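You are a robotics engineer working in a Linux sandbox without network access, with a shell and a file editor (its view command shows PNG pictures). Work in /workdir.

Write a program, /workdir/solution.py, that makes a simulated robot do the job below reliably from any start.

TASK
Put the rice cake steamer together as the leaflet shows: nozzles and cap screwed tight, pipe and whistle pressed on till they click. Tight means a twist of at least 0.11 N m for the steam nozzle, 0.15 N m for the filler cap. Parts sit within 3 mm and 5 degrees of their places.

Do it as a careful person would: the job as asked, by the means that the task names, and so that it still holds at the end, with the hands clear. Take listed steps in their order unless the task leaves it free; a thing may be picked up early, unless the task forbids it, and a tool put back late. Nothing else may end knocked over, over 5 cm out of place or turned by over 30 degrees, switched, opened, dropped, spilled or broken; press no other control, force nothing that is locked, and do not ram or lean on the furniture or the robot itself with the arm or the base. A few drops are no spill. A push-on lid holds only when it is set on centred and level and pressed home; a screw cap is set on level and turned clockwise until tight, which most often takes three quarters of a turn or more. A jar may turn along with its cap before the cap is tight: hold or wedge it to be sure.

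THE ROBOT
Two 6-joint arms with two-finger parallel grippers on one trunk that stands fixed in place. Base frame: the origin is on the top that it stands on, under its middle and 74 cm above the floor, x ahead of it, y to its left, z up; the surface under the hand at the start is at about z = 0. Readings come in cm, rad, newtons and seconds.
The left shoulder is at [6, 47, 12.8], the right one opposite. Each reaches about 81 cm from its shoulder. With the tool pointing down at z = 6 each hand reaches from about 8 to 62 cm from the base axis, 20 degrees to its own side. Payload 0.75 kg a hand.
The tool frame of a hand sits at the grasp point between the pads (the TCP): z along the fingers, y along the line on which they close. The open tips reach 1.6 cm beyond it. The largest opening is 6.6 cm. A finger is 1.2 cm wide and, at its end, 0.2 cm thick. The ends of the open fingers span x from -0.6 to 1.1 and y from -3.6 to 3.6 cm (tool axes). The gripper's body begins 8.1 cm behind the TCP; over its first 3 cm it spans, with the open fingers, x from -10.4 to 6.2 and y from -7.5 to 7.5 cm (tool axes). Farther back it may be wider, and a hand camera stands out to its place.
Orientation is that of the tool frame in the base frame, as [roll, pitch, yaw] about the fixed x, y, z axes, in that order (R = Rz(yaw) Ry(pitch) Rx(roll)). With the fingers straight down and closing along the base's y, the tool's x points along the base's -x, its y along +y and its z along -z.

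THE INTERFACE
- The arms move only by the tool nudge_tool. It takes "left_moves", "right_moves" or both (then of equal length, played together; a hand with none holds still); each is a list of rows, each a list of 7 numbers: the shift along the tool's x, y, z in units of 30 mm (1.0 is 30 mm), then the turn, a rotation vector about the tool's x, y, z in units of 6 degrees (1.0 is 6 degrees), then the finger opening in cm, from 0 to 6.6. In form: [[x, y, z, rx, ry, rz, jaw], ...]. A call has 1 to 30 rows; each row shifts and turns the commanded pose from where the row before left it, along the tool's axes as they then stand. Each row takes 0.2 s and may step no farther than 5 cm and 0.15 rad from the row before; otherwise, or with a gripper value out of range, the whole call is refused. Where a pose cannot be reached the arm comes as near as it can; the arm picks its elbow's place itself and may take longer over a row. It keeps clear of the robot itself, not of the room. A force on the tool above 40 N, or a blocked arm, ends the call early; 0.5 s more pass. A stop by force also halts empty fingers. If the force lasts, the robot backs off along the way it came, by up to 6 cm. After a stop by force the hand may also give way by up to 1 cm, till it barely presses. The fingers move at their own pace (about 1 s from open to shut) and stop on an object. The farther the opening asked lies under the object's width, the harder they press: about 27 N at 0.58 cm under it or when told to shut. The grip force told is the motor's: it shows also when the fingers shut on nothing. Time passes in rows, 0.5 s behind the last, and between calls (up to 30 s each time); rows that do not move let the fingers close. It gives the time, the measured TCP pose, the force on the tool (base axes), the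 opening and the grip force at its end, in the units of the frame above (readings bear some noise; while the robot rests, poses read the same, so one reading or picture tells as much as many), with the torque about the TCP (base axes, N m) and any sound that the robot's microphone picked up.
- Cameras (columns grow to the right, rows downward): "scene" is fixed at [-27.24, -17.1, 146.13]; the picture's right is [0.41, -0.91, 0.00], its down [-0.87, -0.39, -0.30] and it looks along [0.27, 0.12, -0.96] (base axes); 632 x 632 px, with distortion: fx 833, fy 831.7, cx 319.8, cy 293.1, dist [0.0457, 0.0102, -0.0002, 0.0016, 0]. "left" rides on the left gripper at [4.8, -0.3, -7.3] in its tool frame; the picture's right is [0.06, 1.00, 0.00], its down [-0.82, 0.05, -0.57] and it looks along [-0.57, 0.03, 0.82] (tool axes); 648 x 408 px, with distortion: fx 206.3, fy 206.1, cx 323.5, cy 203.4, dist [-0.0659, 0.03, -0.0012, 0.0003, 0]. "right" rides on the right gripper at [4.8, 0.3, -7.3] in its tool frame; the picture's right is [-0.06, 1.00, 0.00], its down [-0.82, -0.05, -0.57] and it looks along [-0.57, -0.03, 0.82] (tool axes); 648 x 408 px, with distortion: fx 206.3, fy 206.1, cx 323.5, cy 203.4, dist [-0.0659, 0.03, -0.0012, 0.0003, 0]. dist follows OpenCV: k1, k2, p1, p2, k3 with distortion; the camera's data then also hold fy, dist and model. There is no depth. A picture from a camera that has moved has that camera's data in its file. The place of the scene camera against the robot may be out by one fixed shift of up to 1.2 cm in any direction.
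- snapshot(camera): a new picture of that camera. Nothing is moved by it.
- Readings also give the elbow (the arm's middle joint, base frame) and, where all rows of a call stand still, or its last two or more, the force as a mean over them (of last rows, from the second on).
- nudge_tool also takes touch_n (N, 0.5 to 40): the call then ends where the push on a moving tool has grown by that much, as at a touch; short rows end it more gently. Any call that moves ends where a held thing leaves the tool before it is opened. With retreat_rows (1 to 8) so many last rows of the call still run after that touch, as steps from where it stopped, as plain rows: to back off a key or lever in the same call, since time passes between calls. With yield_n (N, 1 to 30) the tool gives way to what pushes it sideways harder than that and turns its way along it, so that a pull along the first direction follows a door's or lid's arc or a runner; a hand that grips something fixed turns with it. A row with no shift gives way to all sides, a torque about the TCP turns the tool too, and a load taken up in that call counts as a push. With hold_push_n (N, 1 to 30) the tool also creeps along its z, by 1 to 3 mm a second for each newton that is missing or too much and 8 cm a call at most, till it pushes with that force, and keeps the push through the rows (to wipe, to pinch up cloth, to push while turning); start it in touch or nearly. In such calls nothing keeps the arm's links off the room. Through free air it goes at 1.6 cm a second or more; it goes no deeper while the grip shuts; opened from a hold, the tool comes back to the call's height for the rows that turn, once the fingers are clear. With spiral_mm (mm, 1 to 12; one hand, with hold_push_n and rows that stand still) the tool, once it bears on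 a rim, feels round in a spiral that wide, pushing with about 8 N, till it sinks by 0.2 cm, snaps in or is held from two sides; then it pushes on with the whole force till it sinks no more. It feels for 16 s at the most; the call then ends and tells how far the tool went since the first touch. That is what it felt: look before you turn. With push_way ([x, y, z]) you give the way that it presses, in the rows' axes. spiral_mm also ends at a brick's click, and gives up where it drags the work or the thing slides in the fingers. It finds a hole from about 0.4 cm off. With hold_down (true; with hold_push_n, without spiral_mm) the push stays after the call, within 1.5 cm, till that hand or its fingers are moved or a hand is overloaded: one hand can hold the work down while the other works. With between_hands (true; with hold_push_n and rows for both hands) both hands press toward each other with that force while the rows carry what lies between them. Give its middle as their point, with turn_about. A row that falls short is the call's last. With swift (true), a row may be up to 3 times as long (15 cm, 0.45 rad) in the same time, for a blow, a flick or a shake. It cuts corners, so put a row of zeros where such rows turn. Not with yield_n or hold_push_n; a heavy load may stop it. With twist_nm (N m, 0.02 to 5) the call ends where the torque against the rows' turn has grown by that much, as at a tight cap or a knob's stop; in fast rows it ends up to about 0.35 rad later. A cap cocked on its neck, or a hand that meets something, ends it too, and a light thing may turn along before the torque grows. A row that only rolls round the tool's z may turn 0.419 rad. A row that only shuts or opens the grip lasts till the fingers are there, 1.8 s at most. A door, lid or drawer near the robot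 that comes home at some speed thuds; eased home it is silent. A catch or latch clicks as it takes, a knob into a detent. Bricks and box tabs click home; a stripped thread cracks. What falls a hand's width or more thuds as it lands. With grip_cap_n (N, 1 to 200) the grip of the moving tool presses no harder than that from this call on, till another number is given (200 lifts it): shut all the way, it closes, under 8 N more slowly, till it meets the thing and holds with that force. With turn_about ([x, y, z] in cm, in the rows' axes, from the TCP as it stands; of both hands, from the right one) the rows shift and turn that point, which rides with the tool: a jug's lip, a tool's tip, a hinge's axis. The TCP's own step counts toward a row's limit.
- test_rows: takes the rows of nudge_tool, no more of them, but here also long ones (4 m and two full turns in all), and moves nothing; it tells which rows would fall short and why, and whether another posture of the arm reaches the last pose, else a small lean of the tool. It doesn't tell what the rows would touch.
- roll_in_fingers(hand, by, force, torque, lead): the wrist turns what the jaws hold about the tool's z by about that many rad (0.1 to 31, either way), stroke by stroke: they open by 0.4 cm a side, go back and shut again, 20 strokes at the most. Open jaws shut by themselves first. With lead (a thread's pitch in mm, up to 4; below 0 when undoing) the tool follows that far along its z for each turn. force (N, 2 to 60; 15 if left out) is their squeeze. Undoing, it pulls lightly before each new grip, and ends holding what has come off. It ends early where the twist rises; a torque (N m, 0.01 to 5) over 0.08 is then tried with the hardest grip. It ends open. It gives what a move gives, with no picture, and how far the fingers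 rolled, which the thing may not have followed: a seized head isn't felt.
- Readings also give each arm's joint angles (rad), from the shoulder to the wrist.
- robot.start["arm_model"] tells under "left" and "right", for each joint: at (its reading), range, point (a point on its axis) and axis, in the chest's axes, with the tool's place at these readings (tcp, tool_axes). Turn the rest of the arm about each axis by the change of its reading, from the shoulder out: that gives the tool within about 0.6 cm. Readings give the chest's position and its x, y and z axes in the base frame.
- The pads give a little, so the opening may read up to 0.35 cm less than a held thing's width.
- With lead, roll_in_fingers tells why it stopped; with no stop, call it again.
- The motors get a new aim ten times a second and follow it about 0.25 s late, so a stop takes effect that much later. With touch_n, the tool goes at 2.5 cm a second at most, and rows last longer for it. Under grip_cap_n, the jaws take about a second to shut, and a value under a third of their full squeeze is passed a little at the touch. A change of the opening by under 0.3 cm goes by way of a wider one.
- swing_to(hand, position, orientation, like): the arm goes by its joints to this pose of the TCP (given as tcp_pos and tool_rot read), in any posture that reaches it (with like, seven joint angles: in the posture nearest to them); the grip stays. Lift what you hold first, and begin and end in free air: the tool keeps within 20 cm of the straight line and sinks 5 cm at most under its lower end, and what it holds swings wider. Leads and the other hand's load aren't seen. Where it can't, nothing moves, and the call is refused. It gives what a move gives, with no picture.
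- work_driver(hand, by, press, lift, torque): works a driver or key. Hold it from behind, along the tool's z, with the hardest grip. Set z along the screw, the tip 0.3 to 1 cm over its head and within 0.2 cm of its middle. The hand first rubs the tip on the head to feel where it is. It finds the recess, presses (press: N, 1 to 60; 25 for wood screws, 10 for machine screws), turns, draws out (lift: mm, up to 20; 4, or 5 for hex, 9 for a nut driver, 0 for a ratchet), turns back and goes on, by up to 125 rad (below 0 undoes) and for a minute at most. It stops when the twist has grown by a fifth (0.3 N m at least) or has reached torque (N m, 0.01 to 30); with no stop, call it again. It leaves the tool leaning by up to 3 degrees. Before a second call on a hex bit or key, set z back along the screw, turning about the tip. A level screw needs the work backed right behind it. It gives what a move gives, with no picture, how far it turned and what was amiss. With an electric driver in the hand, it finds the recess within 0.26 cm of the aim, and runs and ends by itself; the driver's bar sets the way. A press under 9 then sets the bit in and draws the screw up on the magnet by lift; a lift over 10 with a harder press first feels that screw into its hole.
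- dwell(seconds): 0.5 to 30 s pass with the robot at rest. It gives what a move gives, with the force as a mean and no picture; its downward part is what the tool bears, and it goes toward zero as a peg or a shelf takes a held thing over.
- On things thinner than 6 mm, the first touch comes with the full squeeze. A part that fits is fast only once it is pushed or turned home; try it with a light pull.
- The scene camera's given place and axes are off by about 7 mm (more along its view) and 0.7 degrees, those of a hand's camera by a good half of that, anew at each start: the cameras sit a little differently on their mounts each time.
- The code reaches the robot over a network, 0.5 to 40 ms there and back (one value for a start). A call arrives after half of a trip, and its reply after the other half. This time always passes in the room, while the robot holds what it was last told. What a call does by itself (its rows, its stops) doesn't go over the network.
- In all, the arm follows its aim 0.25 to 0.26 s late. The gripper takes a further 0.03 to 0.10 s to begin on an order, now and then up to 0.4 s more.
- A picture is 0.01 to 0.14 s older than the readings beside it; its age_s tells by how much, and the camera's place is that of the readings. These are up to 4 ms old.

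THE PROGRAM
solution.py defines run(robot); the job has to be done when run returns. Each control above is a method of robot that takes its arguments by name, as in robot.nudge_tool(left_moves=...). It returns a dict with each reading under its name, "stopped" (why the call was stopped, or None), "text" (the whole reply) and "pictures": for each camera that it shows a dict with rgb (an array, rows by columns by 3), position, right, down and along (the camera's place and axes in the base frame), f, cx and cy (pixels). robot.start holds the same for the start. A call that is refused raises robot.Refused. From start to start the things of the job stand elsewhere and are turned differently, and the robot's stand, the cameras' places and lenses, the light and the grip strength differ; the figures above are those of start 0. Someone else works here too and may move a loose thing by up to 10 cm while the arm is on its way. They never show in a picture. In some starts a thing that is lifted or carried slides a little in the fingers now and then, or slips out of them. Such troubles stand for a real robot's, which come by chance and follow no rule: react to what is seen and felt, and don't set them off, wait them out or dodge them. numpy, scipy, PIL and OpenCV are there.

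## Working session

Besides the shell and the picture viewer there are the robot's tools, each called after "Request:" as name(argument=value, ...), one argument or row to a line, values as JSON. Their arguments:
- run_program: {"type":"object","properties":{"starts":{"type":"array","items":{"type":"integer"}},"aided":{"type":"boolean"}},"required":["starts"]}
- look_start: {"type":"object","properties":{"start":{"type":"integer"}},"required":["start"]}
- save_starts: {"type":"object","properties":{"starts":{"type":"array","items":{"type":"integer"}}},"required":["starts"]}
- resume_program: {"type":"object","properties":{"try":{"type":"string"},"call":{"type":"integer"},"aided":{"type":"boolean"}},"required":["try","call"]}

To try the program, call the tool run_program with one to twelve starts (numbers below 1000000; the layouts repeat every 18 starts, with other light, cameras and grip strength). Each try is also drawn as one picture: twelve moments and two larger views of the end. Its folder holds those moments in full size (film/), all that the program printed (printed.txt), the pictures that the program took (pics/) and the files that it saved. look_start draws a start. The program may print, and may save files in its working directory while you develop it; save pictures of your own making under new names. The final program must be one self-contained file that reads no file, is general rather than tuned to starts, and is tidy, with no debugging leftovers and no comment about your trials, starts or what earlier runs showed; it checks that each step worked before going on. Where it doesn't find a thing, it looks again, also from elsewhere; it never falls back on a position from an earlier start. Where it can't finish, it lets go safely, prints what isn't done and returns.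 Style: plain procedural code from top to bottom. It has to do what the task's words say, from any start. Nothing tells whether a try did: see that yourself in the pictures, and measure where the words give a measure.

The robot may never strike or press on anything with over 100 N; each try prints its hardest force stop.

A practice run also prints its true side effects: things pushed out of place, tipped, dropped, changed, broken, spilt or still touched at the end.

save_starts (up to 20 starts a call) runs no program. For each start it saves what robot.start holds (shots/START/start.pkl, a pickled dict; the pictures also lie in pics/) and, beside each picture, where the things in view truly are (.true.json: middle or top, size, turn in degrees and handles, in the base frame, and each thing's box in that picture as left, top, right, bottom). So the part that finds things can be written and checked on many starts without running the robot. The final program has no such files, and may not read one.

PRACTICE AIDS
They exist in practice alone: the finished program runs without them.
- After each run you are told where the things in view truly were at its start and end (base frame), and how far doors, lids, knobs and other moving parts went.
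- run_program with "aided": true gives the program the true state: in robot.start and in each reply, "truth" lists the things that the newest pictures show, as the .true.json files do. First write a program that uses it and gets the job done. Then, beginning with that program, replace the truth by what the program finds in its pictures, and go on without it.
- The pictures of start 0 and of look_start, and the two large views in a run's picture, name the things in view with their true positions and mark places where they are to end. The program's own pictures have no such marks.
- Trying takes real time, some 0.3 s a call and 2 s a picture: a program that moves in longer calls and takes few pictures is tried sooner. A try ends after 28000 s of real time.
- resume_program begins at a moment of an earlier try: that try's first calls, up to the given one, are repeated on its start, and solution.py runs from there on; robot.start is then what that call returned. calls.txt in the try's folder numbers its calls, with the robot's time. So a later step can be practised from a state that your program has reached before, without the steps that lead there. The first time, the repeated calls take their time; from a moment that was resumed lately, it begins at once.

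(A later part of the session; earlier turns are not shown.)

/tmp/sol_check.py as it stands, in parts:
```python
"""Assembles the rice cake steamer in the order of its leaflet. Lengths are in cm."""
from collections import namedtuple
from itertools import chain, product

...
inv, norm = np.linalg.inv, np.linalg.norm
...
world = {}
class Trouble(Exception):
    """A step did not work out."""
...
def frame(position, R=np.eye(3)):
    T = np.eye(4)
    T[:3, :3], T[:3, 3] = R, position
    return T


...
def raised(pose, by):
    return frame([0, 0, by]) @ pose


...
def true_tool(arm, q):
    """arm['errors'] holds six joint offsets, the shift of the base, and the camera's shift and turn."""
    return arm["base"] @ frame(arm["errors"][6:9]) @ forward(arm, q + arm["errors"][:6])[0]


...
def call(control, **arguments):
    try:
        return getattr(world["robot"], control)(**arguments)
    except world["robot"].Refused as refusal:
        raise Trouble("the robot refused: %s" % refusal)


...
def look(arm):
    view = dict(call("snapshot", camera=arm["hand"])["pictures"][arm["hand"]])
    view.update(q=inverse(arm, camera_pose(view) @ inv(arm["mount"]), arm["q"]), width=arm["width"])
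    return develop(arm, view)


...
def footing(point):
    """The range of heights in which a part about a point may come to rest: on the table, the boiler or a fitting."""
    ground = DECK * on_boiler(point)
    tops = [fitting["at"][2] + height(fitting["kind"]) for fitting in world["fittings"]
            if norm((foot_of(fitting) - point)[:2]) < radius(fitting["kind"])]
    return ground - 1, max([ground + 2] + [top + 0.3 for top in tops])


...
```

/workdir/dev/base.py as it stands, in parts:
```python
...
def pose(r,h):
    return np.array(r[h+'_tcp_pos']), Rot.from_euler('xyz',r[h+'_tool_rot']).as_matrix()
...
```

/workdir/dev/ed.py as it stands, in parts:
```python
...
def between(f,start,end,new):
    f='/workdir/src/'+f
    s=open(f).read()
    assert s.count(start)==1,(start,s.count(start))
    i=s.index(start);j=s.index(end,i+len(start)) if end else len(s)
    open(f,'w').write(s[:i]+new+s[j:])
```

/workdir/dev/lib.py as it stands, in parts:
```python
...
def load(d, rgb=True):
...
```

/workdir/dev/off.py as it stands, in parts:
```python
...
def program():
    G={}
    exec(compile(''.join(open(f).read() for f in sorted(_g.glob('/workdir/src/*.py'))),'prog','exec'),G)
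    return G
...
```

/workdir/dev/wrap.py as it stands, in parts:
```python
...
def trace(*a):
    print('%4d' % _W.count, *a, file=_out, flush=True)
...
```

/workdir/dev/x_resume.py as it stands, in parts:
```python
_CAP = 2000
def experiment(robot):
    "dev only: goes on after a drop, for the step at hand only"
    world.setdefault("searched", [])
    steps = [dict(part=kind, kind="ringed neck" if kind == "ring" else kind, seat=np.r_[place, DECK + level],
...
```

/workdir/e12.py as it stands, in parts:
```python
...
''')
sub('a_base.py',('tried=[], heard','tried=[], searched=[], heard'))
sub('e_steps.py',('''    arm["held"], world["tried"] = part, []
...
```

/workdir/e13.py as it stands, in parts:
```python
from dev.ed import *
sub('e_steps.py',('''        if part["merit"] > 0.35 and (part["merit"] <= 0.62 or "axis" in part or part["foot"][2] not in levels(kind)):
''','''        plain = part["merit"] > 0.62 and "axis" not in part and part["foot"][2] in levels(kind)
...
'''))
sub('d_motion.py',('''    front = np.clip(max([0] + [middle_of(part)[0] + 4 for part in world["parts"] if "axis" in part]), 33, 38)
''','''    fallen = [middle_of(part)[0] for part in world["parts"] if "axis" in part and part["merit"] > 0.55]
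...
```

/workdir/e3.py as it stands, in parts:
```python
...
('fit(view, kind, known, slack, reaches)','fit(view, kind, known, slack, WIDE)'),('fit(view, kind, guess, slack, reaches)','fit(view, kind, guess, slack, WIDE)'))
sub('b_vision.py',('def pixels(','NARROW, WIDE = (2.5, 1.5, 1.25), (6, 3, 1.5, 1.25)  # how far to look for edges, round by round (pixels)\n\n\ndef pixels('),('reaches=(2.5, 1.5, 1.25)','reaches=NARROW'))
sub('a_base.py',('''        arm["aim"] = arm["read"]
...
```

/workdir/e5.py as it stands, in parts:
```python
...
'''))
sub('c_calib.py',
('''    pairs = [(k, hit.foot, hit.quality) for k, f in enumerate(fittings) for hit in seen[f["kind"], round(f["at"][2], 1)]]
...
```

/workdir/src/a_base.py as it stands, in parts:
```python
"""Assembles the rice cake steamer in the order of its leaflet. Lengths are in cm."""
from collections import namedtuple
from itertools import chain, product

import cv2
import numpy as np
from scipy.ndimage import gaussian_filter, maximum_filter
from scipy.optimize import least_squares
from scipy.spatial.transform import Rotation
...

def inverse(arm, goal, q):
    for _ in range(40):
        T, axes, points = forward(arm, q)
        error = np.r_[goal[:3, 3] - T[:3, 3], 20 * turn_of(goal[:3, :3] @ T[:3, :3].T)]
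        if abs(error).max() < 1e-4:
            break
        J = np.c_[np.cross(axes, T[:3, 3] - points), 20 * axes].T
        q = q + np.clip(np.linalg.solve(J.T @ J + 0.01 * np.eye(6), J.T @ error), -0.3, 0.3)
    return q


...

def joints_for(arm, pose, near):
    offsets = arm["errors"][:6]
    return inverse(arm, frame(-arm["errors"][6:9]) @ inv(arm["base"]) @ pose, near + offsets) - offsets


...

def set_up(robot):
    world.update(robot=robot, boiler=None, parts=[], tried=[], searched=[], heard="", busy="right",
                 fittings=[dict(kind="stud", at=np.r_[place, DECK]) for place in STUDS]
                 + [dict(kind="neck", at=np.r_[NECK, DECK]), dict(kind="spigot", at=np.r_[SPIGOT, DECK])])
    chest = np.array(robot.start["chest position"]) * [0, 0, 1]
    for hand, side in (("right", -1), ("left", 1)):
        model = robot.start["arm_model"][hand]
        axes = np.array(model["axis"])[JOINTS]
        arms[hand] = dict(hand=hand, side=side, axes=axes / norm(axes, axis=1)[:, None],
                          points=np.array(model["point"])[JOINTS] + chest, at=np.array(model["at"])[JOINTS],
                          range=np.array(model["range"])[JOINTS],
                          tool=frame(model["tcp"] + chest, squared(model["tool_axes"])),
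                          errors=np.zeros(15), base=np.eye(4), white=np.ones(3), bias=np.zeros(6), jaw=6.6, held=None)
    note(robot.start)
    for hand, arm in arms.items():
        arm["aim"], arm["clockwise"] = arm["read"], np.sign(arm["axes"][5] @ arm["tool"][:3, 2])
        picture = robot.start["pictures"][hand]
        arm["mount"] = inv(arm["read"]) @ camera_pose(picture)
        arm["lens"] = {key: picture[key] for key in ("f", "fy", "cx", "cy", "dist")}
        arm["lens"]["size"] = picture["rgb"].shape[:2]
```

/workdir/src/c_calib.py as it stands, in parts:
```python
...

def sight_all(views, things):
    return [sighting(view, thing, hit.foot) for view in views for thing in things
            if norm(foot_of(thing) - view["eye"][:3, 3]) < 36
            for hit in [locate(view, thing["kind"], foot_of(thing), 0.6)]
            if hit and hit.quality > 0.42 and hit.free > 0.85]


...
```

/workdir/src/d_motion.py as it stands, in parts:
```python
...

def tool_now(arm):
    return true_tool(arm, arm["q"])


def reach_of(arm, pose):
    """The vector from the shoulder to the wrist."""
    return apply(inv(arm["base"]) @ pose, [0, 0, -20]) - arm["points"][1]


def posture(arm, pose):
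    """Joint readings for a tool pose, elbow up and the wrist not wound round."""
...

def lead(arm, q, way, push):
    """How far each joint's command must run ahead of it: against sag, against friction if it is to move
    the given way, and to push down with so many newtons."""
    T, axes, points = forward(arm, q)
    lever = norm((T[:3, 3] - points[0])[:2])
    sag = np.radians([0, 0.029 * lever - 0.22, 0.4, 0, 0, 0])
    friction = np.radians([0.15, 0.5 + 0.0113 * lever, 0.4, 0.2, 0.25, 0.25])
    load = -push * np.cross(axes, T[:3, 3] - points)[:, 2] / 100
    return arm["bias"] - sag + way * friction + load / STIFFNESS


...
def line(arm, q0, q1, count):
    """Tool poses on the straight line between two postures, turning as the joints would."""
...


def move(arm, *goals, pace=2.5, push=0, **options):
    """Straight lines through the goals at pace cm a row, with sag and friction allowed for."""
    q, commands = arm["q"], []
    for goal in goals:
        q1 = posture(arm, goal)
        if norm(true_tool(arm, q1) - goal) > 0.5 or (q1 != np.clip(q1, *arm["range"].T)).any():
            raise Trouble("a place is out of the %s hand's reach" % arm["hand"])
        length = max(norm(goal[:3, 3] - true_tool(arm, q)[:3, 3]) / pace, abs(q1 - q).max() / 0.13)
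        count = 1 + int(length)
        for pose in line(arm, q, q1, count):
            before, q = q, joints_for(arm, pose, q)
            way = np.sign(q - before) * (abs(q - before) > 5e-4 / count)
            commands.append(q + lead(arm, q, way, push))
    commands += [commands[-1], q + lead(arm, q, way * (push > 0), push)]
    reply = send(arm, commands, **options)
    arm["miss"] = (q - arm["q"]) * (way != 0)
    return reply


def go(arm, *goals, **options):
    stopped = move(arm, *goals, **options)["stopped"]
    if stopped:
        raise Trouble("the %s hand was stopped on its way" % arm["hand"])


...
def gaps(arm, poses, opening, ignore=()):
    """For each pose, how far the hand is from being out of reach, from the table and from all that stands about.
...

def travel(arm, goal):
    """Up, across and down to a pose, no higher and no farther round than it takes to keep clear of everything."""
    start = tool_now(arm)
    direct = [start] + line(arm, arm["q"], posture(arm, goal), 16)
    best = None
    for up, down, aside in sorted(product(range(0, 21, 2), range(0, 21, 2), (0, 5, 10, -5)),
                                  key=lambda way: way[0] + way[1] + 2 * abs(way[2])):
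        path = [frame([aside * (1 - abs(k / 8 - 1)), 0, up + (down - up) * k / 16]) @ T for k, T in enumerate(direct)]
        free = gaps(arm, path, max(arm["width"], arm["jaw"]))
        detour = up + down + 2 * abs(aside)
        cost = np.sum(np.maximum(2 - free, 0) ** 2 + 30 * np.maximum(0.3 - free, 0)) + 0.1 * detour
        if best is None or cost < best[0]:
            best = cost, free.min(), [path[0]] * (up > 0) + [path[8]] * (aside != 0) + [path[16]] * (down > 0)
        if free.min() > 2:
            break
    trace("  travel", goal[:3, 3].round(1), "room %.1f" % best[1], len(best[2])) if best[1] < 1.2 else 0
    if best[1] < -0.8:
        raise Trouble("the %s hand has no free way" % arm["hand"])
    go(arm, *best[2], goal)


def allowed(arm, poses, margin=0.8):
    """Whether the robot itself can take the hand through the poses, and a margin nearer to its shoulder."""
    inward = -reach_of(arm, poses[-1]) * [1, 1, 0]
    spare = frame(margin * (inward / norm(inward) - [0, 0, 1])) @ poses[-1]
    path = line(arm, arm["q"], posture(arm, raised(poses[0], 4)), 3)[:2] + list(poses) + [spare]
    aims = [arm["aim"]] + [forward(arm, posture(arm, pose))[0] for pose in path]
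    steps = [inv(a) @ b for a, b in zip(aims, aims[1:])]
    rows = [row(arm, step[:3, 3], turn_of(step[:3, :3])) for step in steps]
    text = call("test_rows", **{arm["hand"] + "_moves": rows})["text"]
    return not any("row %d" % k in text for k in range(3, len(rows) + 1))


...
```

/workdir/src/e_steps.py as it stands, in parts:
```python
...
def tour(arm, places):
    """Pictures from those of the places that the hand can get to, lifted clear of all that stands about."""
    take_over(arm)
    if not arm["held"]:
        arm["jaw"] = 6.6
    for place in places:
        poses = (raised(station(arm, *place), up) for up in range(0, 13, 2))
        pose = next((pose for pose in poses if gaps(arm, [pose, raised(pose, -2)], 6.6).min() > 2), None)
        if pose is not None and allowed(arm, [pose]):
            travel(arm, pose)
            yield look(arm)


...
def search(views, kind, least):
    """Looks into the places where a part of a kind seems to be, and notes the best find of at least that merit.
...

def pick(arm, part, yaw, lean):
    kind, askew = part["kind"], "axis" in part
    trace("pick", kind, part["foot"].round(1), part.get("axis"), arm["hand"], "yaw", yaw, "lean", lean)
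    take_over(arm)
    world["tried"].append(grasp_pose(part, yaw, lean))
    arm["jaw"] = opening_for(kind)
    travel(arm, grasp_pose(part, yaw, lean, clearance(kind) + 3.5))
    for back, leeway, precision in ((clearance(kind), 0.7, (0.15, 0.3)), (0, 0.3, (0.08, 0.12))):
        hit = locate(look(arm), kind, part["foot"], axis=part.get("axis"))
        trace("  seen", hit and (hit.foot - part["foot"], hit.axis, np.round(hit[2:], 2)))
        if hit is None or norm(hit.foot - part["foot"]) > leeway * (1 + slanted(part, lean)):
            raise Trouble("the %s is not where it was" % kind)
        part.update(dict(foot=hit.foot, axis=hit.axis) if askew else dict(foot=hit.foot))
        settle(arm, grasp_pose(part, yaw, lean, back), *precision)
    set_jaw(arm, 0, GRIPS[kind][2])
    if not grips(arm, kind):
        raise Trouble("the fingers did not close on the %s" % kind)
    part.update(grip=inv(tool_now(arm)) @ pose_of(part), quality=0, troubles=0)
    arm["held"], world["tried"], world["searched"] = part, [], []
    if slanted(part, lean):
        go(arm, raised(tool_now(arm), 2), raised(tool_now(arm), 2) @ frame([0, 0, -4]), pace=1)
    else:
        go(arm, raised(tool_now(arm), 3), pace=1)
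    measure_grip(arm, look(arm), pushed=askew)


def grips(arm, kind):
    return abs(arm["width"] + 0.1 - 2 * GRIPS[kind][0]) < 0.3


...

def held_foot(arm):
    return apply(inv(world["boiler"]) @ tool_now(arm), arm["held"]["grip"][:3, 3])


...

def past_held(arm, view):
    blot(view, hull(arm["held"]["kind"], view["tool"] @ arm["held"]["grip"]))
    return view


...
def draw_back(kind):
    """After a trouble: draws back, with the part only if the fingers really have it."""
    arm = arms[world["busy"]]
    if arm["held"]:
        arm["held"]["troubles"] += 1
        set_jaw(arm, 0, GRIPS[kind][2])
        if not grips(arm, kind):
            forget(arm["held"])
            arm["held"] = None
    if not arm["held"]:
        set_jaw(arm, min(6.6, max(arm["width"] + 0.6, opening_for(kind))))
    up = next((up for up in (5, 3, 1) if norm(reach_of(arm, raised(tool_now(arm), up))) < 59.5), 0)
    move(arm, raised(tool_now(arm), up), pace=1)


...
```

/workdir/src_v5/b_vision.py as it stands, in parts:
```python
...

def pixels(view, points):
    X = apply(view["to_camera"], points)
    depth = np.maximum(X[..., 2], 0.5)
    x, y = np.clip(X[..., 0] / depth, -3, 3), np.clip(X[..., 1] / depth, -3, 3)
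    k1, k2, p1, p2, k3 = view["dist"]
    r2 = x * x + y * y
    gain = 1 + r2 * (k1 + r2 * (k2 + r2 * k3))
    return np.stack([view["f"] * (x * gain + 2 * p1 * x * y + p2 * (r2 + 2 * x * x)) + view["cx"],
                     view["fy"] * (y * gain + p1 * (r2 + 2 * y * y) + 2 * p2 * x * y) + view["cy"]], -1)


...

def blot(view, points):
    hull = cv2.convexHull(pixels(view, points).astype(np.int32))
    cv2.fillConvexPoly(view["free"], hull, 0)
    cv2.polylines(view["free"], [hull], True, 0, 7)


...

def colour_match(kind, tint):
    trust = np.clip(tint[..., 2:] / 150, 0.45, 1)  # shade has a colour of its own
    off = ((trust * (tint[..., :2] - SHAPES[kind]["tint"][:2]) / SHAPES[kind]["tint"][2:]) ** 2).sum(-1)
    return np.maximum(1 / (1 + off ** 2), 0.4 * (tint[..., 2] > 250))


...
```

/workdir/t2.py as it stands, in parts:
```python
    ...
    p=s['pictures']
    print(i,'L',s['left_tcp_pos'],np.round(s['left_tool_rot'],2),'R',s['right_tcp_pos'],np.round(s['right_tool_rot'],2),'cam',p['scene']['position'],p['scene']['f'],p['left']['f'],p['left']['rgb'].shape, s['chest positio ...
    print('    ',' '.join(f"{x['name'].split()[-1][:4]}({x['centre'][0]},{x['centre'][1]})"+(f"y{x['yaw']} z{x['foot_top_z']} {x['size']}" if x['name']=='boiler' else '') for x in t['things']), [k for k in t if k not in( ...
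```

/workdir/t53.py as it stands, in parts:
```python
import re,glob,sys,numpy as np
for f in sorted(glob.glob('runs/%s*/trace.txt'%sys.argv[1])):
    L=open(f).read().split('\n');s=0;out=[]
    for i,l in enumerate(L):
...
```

```bash
cd /workdir
cat > t85.py <<'EOF'
from dev.off import *
import pickle
G=program();np.set_printoptions(precision=2,suppress=True)
log=pickle.load(open('runs/044_start74/log.pkl','rb'))
for e in log[-12:]:
    r=e['r'];print(e['n'],e['call'],r.get('right_tcp_pos'),r.get('right_joint angles'),(r.get('stopped') or '')[:60], r['text'][:80].replace('\n',' ') if e['call']=='test_rows' else '')
e=[e for e in log if e['state']][-1];a,w=pickle.loads(e['state']);G['arms'].update(a);G['world'].update(w);arm=a['right']
print(e['n'],arm['q'],arm['range'].T)
T=G['tool_now'](arm);print(T[:3,3],G['reach_of'](arm,T))
for up in(0,1,3,5): q=G['posture'](arm,G['raised'](T,up));print(up,q,np.linalg.norm(G['true_tool'](arm,q)-G['raised'](T,up)))
EOF
python3 t85.py
```

```text
679 snapshot None None  
680 test_rows None None  every row is in reach
681 nudge_tool [11.94, -5.89, 26.18] [1.45, 0.347, 0.0, 0.993, -0.054, 1.977, -0.138]  
682 snapshot None None  
683 test_rows None None  right hand would fall short: row 3, 4 (row 3: joint 1 at its end (1 is at the sh
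684 test_rows None None  right hand would fall short: row 4 (row 4: the arm would meet the robot's body; 
685 test_rows None None  right hand would fall short: row 2, 3, 4 (row 2: joint 6 at its end (1 is at the
686 nudge_tool [11.98, -5.84, 26.2] [1.45, 0.346, 0.0, 0.993, -0.054, 1.972, -0.138]  
687 nudge_tool [11.98, -5.84, 26.2] [1.45, 0.346, 0.0, 0.993, -0.054, 1.972, -0.138]  
688 nudge_tool [11.98, -5.84, 26.2] [1.45, 0.346, 0.0, 0.993, -0.054, 1.972, -0.138]  
689 nudge_tool [11.98, -5.84, 26.2] [1.45, 0.346, 0.0, 0.993, -0.054, 1.972, -0.138]  
690 nudge_tool [24.01, -35.96, 25.92] [0.579, -0.485, 0.0, 1.93, -0.031, 1.695, 0.045]  
682 [ 1.45  0.35  0.99 -0.05  1.98 -0.14] [[-3.05 -1.82  0.03 -3.05 -1.83 -3.05]
 [ 3.05  1.22  3.11  3.05  2.2   3.05]]
[12.01 -6.01 26.06] [ 5.38 44.9  32.92]
0 [ 1.45  0.35  0.99 -0.05  1.98 -0.14] 2.7518450916152432e-05
1 [ 1.45  0.36  0.94 -0.06  2.02 -0.14] 9.556670062565546e-05
3 [ 1.45  0.39  0.82 -0.06  2.1  -0.14] 9.577385401645838e-07
5 [ 1.45  0.44  0.67 -0.06  2.21 -0.15] 4.690426585733375e-08
```

```bash
cd /workdir; python3 - <<'EOF'
import pickle,glob,re,collections
log=pickle.load(open('runs/044_start74/log.pkl','rb'))
for e in log[-8:-5]: print(e['n'],len(list(e['kw'].values())[0]),e['r']['text'][:420],'\n')
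C=collections.Counter();ex={}
for f in glob.glob('runs/03[78]*/log.pkl'):
    for e in pickle.load(open(f,'rb')):
        if e['call']=='test_rows':
            t=e['r']['text'];n=len(list(e['kw'].values())[0])
            old=not any('row %d'%k in t for k in range(3,n+1))
            m=re.search(r'fall short: row ([\d, ]+)',t);rows=[int(x) for x in re.findall(r'\d+',m.group(1))] if m else []
            new=all(k<3 for k in rows);C[old,new,bool(m),'every row' in t]+=1;ex[old,new,bool(m),'every row' in t]=(f,e['n'],t[:260])
print(C)
for k,v in ex.items(): print(k,v)
EOF
```

```text
683 4 right hand would fall short: row 3, 4 (row 3: joint 1 at its end (1 is at the shoulder); short by 0.5 cm and 0.017 rad; no clear posture reaches the last pose from here; it does with the tool turned by [-0.157, -0.192, -0.087] rad about the base axes) 

684 4 right hand would fall short: row 4 (row 4: the arm would meet the robot's body; short by 0.8 cm and 0.0 rad; no clear posture reaches the last pose from here; it does with the tool turned by [-0.262, 0.0, -0.052] rad about the base axes) 

685 4 right hand would fall short: row 2, 3, 4 (row 2: joint 6 at its end (1 is at the shoulder); short by 6.5 cm and 1.047 rad; another posture of the arm reaches the last pose) 

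Counter({(True, True, False, True): 2595, (False, False, True, False): 1112, (True, False, True, False): 6})
(True, True, False, True) ('runs/038_start75/log.pkl', 1053, 'every row is in reach')
(False, False, True, False) ('runs/038_start75/log.pkl', 825, "left hand would fall short: row 4, 5 (row 4: the arm would meet the robot's body; short by 2.3 cm and 0.0 rad; no clear posture reaches the last pose from here)")
(True, False, True, False) ('runs/037_start56/log.pkl', 836, "right hand would fall short: row 2, 3, 4, 5 (row 2: the arm would meet the robot's body; short by 4.1 cm and 0.262 rad; no clear posture reaches the last pose from here; it does with the tool turned by [0.262, -0.436, -0.105] rad about the base axes)")
```

```bash
cd /workdir; cat > e14.py <<'EOF'
from dev.ed import *
sub('a_base.py',('from collections import namedtuple\n','import re\nfrom collections import namedtuple\n'))
sub('d_motion.py',
('''def lead(arm, q, way, push):
''','''def attainable(arm, pose):
    q = posture(arm, pose)
    return norm(true_tool(arm, q) - pose) < 0.5 and (q == np.clip(q, *arm["range"].T)).all()


def lead(arm, q, way, push):
'''),
('''        q1 = posture(arm, goal)
        if norm(true_tool(arm, q1) - goal) > 0.5 or (q1 != np.clip(q1, *arm["range"].T)).any():
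            raise Trouble("a place is out of the %s hand's reach" % arm["hand"])
''','''        if not attainable(arm, goal):
            raise Trouble("a place is out of the %s hand's reach" % arm["hand"])
        q1 = posture(arm, goal)
'''),
('''    text = call("test_rows", **{arm["hand"] + "_moves": rows})["text"]
    return not any("row %d" % k in text for k in range(3, len(rows) + 1))
''','''    short = re.search(r"fall short: row [\\d, ]+", call("test_rows", **{arm["hand"] + "_moves": rows})["text"])
    return not short or max(map(int, re.findall(r"\\d+", short.group()))) < 3
'''))
between('d_motion.py','def travel(arm, goal):','def allowed(','''def route(arm, goal):
    """The way up, across and down to a pose, no higher and no farther round than it takes to keep clear of
    everything; None if there is none."""
    direct = [tool_now(arm)] + line(arm, arm["q"], posture(arm, goal), 16)
    least, room, best = np.inf, -np.inf, None
    for up, down, aside in sorted(product(range(0, 21, 2), range(0, 21, 2), (0, 5, 10, -5)),
                                  key=lambda way: way[0] + way[1] + 2 * abs(way[2])):
        path = [frame([aside * (1 - abs(k / 8 - 1)), 0, up + (down - up) * k / 16]) @ T for k, T in enumerate(direct)]
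        corners = [path[0]] * (up > 0) + [path[8]] * (aside != 0) + [path[16]] * (down > 0)
        free = gaps(arm, path, max(arm["width"], arm["jaw"]))
        detour = up + down + 2 * abs(aside)
        cost = np.sum(np.maximum(2 - free, 0) ** 2 + 30 * np.maximum(0.3 - free, 0)) + 0.1 * detour
        if cost < least and all(attainable(arm, corner) for corner in corners):
            least, room, best = cost, free.min(), corners + [goal]
        if room > 2:
            break
    trace("  travel", goal[:3, 3].round(1), "room %.1f" % room, len(best)) if room < 1.2 else 0
    return best if room > -0.8 else None


def travel(arm, goal):
    way = route(arm, goal)
    if way is None:
        raise Trouble("the %s hand has no free way" % arm["hand"])
    go(arm, *way)


''')
sub('e_steps.py',
('''        if pose is not None and allowed(arm, [pose]):
            travel(arm, pose)
            yield look(arm)
''','''        way = pose is not None and attainable(arm, pose) and allowed(arm, [pose]) and route(arm, pose)
        if way:
            go(arm, *way)
            yield look(arm)
'''),
('''    up = next((up for up in (5, 3, 1) if norm(reach_of(arm, raised(tool_now(arm), up))) < 59.5), 0)
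    move(arm, raised(tool_now(arm), up), pace=1)
''','''    for pose in (raised(tool_now(arm), up) for up in (5, 3, 1)):
        if norm(reach_of(arm, pose)) < 59.5 and attainable(arm, pose):
            move(arm, pose, pace=1)
            return
'''))
EOF
python3 e14.py; python3 final.py /tmp/sol_check.py; grep -H "no free way\|out of the" runs/03[2-8]*/trace.txt | grep TROUBLE | cut -c1-110 | awk '{print $1, $4,$5,$6,$7,$8,$9,$10}' | uniq -c; python3 build.py dev/x_resume.py 038_start74 x
```

```text
1626 lines; over 120: []
      1 runs/036_start51/trace.txt:1492 place is out of the left hand's
      1 runs/036_start51/trace.txt:1495 place is out of the left hand's
      2 runs/037_start56/trace.txt: the right hand has no free way
      1 runs/038_start70/trace.txt: the right hand has no free way
      1 runs/038_start70/trace.txt: the left hand has no free way
resume at call 604
```

Request:
resume_program(
  try="038_start74",
  call=604,
  aided=true,
)

```text
start 74: the program ran to its end; ended at 2226 s after 527 calls; force stops 0; side effects: none; picture: runs/045_start74/film.png
truly, at the start (base frame, cm): boiler middle [17.7, 2.1, 5.1], turned -90.0 degrees; bamboo mould middle [27.6, 33.4, 4.3], turned 85.0 degrees; mould lid middle [26.9, 25.4, 2.4], turned 85.0 degrees; bamboo mould middle [20.3, 34.1, 4.3], turned 85.0 degrees; mould lid middle [19.5, 26.1, 2.4], turned 85.0 degrees; bamboo mould middle [12.9, 34.8, 4.3], turned 85.0 degrees; mould lid middle [12.2, 26.8, 2.4], turned 85.0 degrees; bamboo mould middle [6.8, 33.2, 4.3], turned 78.0 degrees; mould lid middle [4.8, 27.5, 2.4], turned 85.0 degrees; sealing ring middle [3.7, -28.5, 1.9], turned 90.0 degrees; steam nozzle middle [25.9, -20.5, 2.1], turned 90.0 degrees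; steam nozzle middle [18.5, -20.5, 2.1], turned 90.0 degrees; steam nozzle middle [11.1, -20.5, 2.1], turned 90.0 degrees; steam nozzle middle [3.7, -20.5, 2.1], turned 90.0 degrees; filler cap middle [11.1, -28.5, 1.8], turned 90.0 degrees; whistle pipe middle [25.9, -28.5, 4.1], turned 90.0 degrees
truly, at the end (base frame, cm): boiler middle [17.7, 2.0, 5.1], turned -90.0 degrees; bamboo mould middle [27.6, 33.4, 4.3], turned 85.0 degrees; mould lid middle [26.9, 25.4, 2.4], turned 85.0 degrees; bamboo mould middle [20.3, 34.1, 4.3], turned 85.0 degrees; mould lid middle [19.5, 26.1, 2.4], turned 85.0 degrees; bamboo mould middle [12.9, 34.8, 4.3], turned 85.0 degrees; mould lid middle [12.2, 26.8, 2.4], turned 85.0 degrees; bamboo mould middle [6.8, 33.2, 4.3], turned 78.0 degrees; mould lid middle [4.8, 27.5, 2.4], turned 85.0 degrees; sealing ring middle [21.7, 8.6, 8.7], turned -65.0 degrees; steam nozzle middle [14.4, 12.0, 9.7], turned 120.0 degrees; steam nozzle middle [14.3, 5.4, 9.7], turned 97.0 degrees; steam nozzle middle [14.3, -1.2, 9.7], turned 49.0 degrees; steam nozzle middle [14.2, -7.8, 9.7], turned 41.0 degrees; filler cap middle [21.7, 8.6, 9.9], turned 3.0 degrees; whistle pipe middle [21.6, -4.6, 11.7], turned 120.0 degrees
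```

```bash
cd /workdir; grep -v "boiler\|sits\|stroke" runs/045_start74/trace.txt | cut -c1-130 | head -50
```

```text
 646 stock: missing {'whistle': 1}
 646   suspect whistle [  9.43 -37.78   1.93] [-0.01 -0.94  0.35] 0.53 of 30
 653   suspect whistle [  9.11 -37.6    2.4 ] [-0.   -0.94  0.34] 0.53 of 30
 682   suspect whistle [ -3.03 -39.82   0.75] [-0.7   0.7   0.15] 0.44 of 30
 684   suspect whistle [26.22 -7.29  2.85] [-1.    0.03  0.09] 0.42 of 30
 724   suspect whistle [34.5  14.93  0.9 ] [ 0.04 -1.    0.07] 0.47 of 30
 728   suspect whistle [26.3   2.91  2.75] [ 1.   -0.    0.02] 0.46 of 30
 743 == mark r0
 743 TROUBLE no whistle was found within reach
 785 stock: missing {'whistle': 1}
 785   suspect whistle [  6.27 -37.52   2.63] [ 0.   -0.94  0.34] 0.46 of 30
 792   suspect whistle [  4.41 -38.24   0.7 ] [ 0.01 -0.94  0.34] 0.44 of 30
 813   suspect whistle [36.36 -1.34  1.63] [0.93 0.11 0.35] 0.41 of 30
 813   suspect whistle [3.93 0.16 0.89] [ 0.95  0.03 -0.3 ] 0.40 of 30
 838   suspect whistle [26.23  0.38  3.03] [-1.   -0.06  0.06] 0.46 of 30
 853   suspect whistle [26.36  6.88  0.17] [ 1.   -0.    0.01] 0.41 of 30
 868 == mark r1
 868 TROUBLE no whistle was found within reach
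 910 stock: missing {'whistle': 1}
 910   suspect whistle [ 11.76 -39.24   0.76] [ 0.69  0.7  -0.2 ] 0.47 of 30
 913   suspect whistle [23.04 -5.43 10.63] [-0.97  0.02 -0.25] 0.46 of 30
 953   suspect whistle [ 34.11 -23.79   0.2 ] [ 0.84 -0.53 -0.11] 0.40 of 31
 953   suspect whistle [ 34.09 -23.31   0.26] [-0.81  0.52 -0.26] 0.39 of 31
 978   suspect whistle [ 8.97 34.14  0.57] [-0.62  0.69  0.38] 0.37 of 31
 988   suspect whistle [34.52 14.93  0.85] [ 0.05 -1.    0.09] 0.47 of 31
 991 == mark r2
 991 TROUBLE no whistle was found within reach
1033 stock: missing {'whistle': 1}
1033   suspect whistle [24.59  6.54 11.39] [ 0.95 -0.28  0.14] 0.43 of 30
1052   suspect whistle [  3.46 -27.67   1.13] [ 0.95 -0.   -0.32] 0.39 of 30
1074   suspect whistle [26.16 -9.17  1.93] [-0.99  0.04  0.11] 0.43 of 30
1089   suspect whistle [ 14.6  -51.2    0.72] [-0.68  0.65 -0.35] 0.37 of 30
1114   suspect whistle [26.29  6.34  2.63] [1.   0.   0.02] 0.48 of 30
1129   suspect whistle [ 4.53 -2.57  3.02] [ 0.95 -0.   -0.32] 0.37 of 30
1129 == mark r3
1129 TROUBLE no whistle was found within reach
1131 END real 1610 cpu 605
```

```bash
cd /workdir; cp -r src src_v6; python3 final.py /tmp/sol_check.py; python3 - <<'EOF'
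import ast
t=ast.parse(open('/tmp/sol_check.py').read())
print([(n.name,n.end_lineno-n.lineno) for n in t.body if isinstance(n,ast.FunctionDef) and not ast.get_docstring(n)])
EOF
grep -n "#" /tmp/sol_check.py | grep -v "# ----" | cut -c1-170
```

```text
1626 lines; over 120: []
[('turn', 1), ('turn_of', 1), ('frame', 3), ('apply', 1), ('planar', 1), ('raised', 1), ('height', 1), ('radius', 1), ('foot_of', 1), ('middle_of', 1), ('inverse', 8), ('true_mount', 1), ('joints_for', 2), ('call', 4), ('camera_pose', 1), ('set_up', 19), ('pixels', 8), ('sample', 4), ('circle', 2), ('hull', 1), ('blot', 3), ('look', 3), ('colour_match', 3), ('grid', 2), ('sighting', 1), ('on_boiler', 1), ('sight_all', 4), ('lowest_point', 1), ('rests', 2), ('tool_now', 1), ('attainable', 2), ('go', 3), ('set_jaw', 3), ('travel', 4), ('station', 1), ('park', 5), ('forget', 1), ('on_rib', 1), ('opening_for', 1), ('pick', 21), ('grips', 1), ('held_foot', 1), ('past_held', 2), ('clicked', 1), ('let_go', 6), ('fitted', 1), ('undone', 1), ('unfit', 1), ('run', 17)]
12:# Every part is a solid of revolution. wall: (radius, height) from the foot up; rims: the corners of
13:# the wall that show as a crease; bore, socket: radius of the hole in its top and in its foot;
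14:# tint: middle and spread of log(R/G) and log(G/B) in white light; lies: its tilt on its side, if not 90.
35:TUBES = ("ring", "pipe", "mould")  # alike at both ends
36:MAT, DECK = 0.8, 8.42  # heights of the mats and of the boiler's top
37:BODY, HANDLES = np.array([[0, 0, 0], [7.5, 14.1, DECK]]), np.array([[0, 0, 6.3], [3.8, 16.3, 0.7]])  # middle, half size
38:STUDS = [(-3.41, y) for y in (9.9, 3.3, -3.3, -9.9)]  # in the boiler's frame: x away from the robot
41:# The leaflet's steps: part, place on the boiler, height of the part's foot above the boiler's top.
45:THREADS = {"cap": (0.6, 0.15), "nozzle": (0.45, 0.11)}  # depth of the thread, twist that counts as tight (N m)
48:# How the fingers take a part: radius there, height of their tips above its foot, force.
53:STIFFNESS = np.array([43, 265, 227, 10.4, 37, 10.4])  # of the joints, N m a radian
230:NARROW, WIDE = (2.5, 1.5, 1.25), (6, 3, 1.5, 1.25)  # how far to look for edges, round by round (pixels)
340:    trust = np.clip(tint[..., 2:] / 150, 0.45, 1)  # shade has a colour of its own
595:        if SHAPES[kind]["tint"] == STEEL:  # grey says little, but the part stands out from what it lies on
675:BLOCKS = [((-3.2, -7.5, -10.2), (3.2, 7.5, -8.1)), ((4, -1.5, -8.8), (6.3, 1.5, -6.7)),  # rail, camera
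676:          ((-10.4, -2.3, -15), (-4, 2.3, -10.5)), ((-2.8, -2.8, -14), (2.8, 2.8, -12))]  # rear block, wrist
909:# Poses of the left hand to look from (x, y, z, yaw, lean); the right hand's are their mirror image.
1460:STROKE, THREAD = 180, 1080  # degrees that the wrist turns at a time, and that a thread takes
1487:        if twist > torque + 0.17:  # the wrist's own friction shows in the reading
```

```bash
cd /workdir; cat > e15.py <<'EOF'
from dev.ed import *
def doc(f,head,text): sub(f,(head+'\n',head+'\n    """'+text+'"""\n'))
sub('a_base.py',('''"""Assembles the rice cake steamer in the order of its leaflet. Lengths are in cm."""
''','''"""Assembles the rice cake steamer in the order of its leaflet.

Each hand first looks round with its camera. That finds the boiler and the parts, and calibrates the arm.
Then part after part is picked up, measured in the fingers, put on, screwed tight or pressed till it clicks,
and checked. After any trouble the robot looks anew where things are, and takes the step up again.
Lengths are in cm; poses are 4 x 4 matrices in the base frame.
"""
'''))
doc('a_base.py','def inverse(arm, goal, q):','Joint angles near q that put the nominal arm\'s tool at a pose.')
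doc('a_base.py','def joints_for(arm, pose, near):','Joint readings at which the tool truly is at a pose.')
doc('a_base.py','def set_up(robot):','Starts the records of both arms and of the bare boiler, whose place is not known yet.')
doc('b_vision.py','def pixels(view, points):','Where points of the base frame show in a picture.')
doc('b_vision.py','def blot(view, points):','Marks what some points enclose in a picture as hidden.')
doc('b_vision.py','def colour_match(kind, tint):','From 0 to 1: how like the colour of a part these pixels are. Glare may be anything.')
doc('c_calib.py','def sight_all(views, things):','Every clear sighting of the things in the pictures.')
doc('d_motion.py','def go(arm, *goals, **options):','A move that must not be stopped.')
doc('e_steps.py','def pick(arm, part, yaw, lean):','Closes in on a part, looking again on the way, and lifts it.')
doc('e_steps.py','def grips(arm, kind):','Whether the fingers stand as far apart as the part is wide.')
doc('e_steps.py','def held_foot(arm):','Where the foot of the held part is, in the boiler\'s frame.')
doc('e_steps.py','def past_held(arm, view):','The picture without what the held part hides.')
EOF
python3 e15.py; python3 final.py; python3 -c "import ast;ast.parse(open('solution.py').read())"; grep -n "open(\|pickle\|truth\|trace\|mark(" solution.py; sed -n '/^def fitted/,$p' solution.py; md5sum solution.py; cp solution.py sol_A.py
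```

```text
1644 lines; over 120: []
def fitted(step):
    return any(fitting is step for fitting in world["fittings"])


def undone(steps):
    return [step for step in steps if not (fitted(step) and step["fast"])]


def unfit(step):
    world["fittings"] = [fitting for fitting in world["fittings"] if fitting is not step]


def inspect(arm):
    """Looks the boiler over. Moulds and lids, which only stand on it, count as lost where they do not show."""
    views = find_boiler(arm)
    for fitting in in_sight():
        while fitting["kind"] in STOCK["left"] and not sits(fitting, views):
            unfit(fitting)
            fitting = stack(fitting["at"])[-1]


def recover(step):
    """After a trouble: finds out anew where the boiler is, and whether the part is in the hand, in place or loose."""
    kind = step["part"]
    hand, arm = "left" if kind in STOCK["left"] else "right", arms[world["busy"]]
    draw_back(kind)
    if arm["held"] and (arm["held"]["troubles"] > 3 or arm["held"]["kind"] != kind):
        set_down(arm)
    if not arm["held"]:
        inspect(arm)
        placed = (fitted(step) or kind in missing(hand)) and sits(step, [])
        unfit(step)
        if placed:
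            world["fittings"].append(step)
        if missing(hand) or not placed:
            take_stock(hand)


def assemble(steps):
    """Does the first step that is not done, over and over, until a last look shows all parts in place."""
    step, troubles, troubled = steps[0], 0, False
    while troubles < 10:
        try:
            if troubled:
                recover(step)
                troubled = False
            if not undone(steps):
                inspect(arms[world["busy"]])
                if not undone(steps):
                    return
                take_stock("left")
            step = undone(steps)[0]
            if not fitted(step):
                put_on(step)
            if not step["fast"]:
                (screw if step["part"] in THREADS else press)(step)
                step["fast"] = True
            troubles = max(troubles - 2, 0)
        except Trouble as trouble:
            print("Trouble:", trouble)
            troubles, troubled = troubles + 1, True
    raise Trouble("the %s could not be put on" % step["part"])


def withdraw():
    """Sets down what the hand still holds, and takes the hand away."""
    arm = arms[world["busy"]]
    try:
        if arm["held"]:
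            draw_back(arm["held"]["kind"])
        if arm["held"]:
            set_down(arm)
    except Trouble as trouble:
        print("The part could not be set down properly:", trouble)
    try:
        set_jaw(arm, min(6.6, arm["width"] + 1))
        arm["held"] = None
        park(arm)
    except Trouble as trouble:
        print("The hand could not be withdrawn:", trouble)


def run(robot):
    set_up(robot)
    steps = [dict(part=kind, kind="ringed neck" if kind == "ring" else kind, seat=np.r_[place, DECK + level],
                  at=np.r_[place, DECK + level], turned=0, fast=kind not in (*THREADS, *CLICKING))
             for kind, place, level in JOB]
    try:
        for arm in arms.values():
            aim_afresh(arm)
            park(arm)
        for hand in ("left", "right"):
            survey(arms[hand])
        for hand in ("right", "left"):
            if missing(hand):
                take_stock(hand)
        assemble(steps)
    except Exception as trouble:
        print("Stopped: %s. Not done: %s." % (trouble, ", ".join(step["part"] for step in undone(steps)) or "nothing"))
    withdraw()
7d357f5406fa2ee3c411dbaa0c9dc1f7  solution.py
```

```bash
cd /workdir && md5sum solution.py sol_A.py && wc -l solution.py && ls runs | tail -5
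```

```text
7d357f5406fa2ee3c411dbaa0c9dc1f7  solution.py
7d357f5406fa2ee3c411dbaa0c9dc1f7  sol_A.py
1644 solution.py
041_start48
042_start73
043_start48
044_start74
045_start74
```

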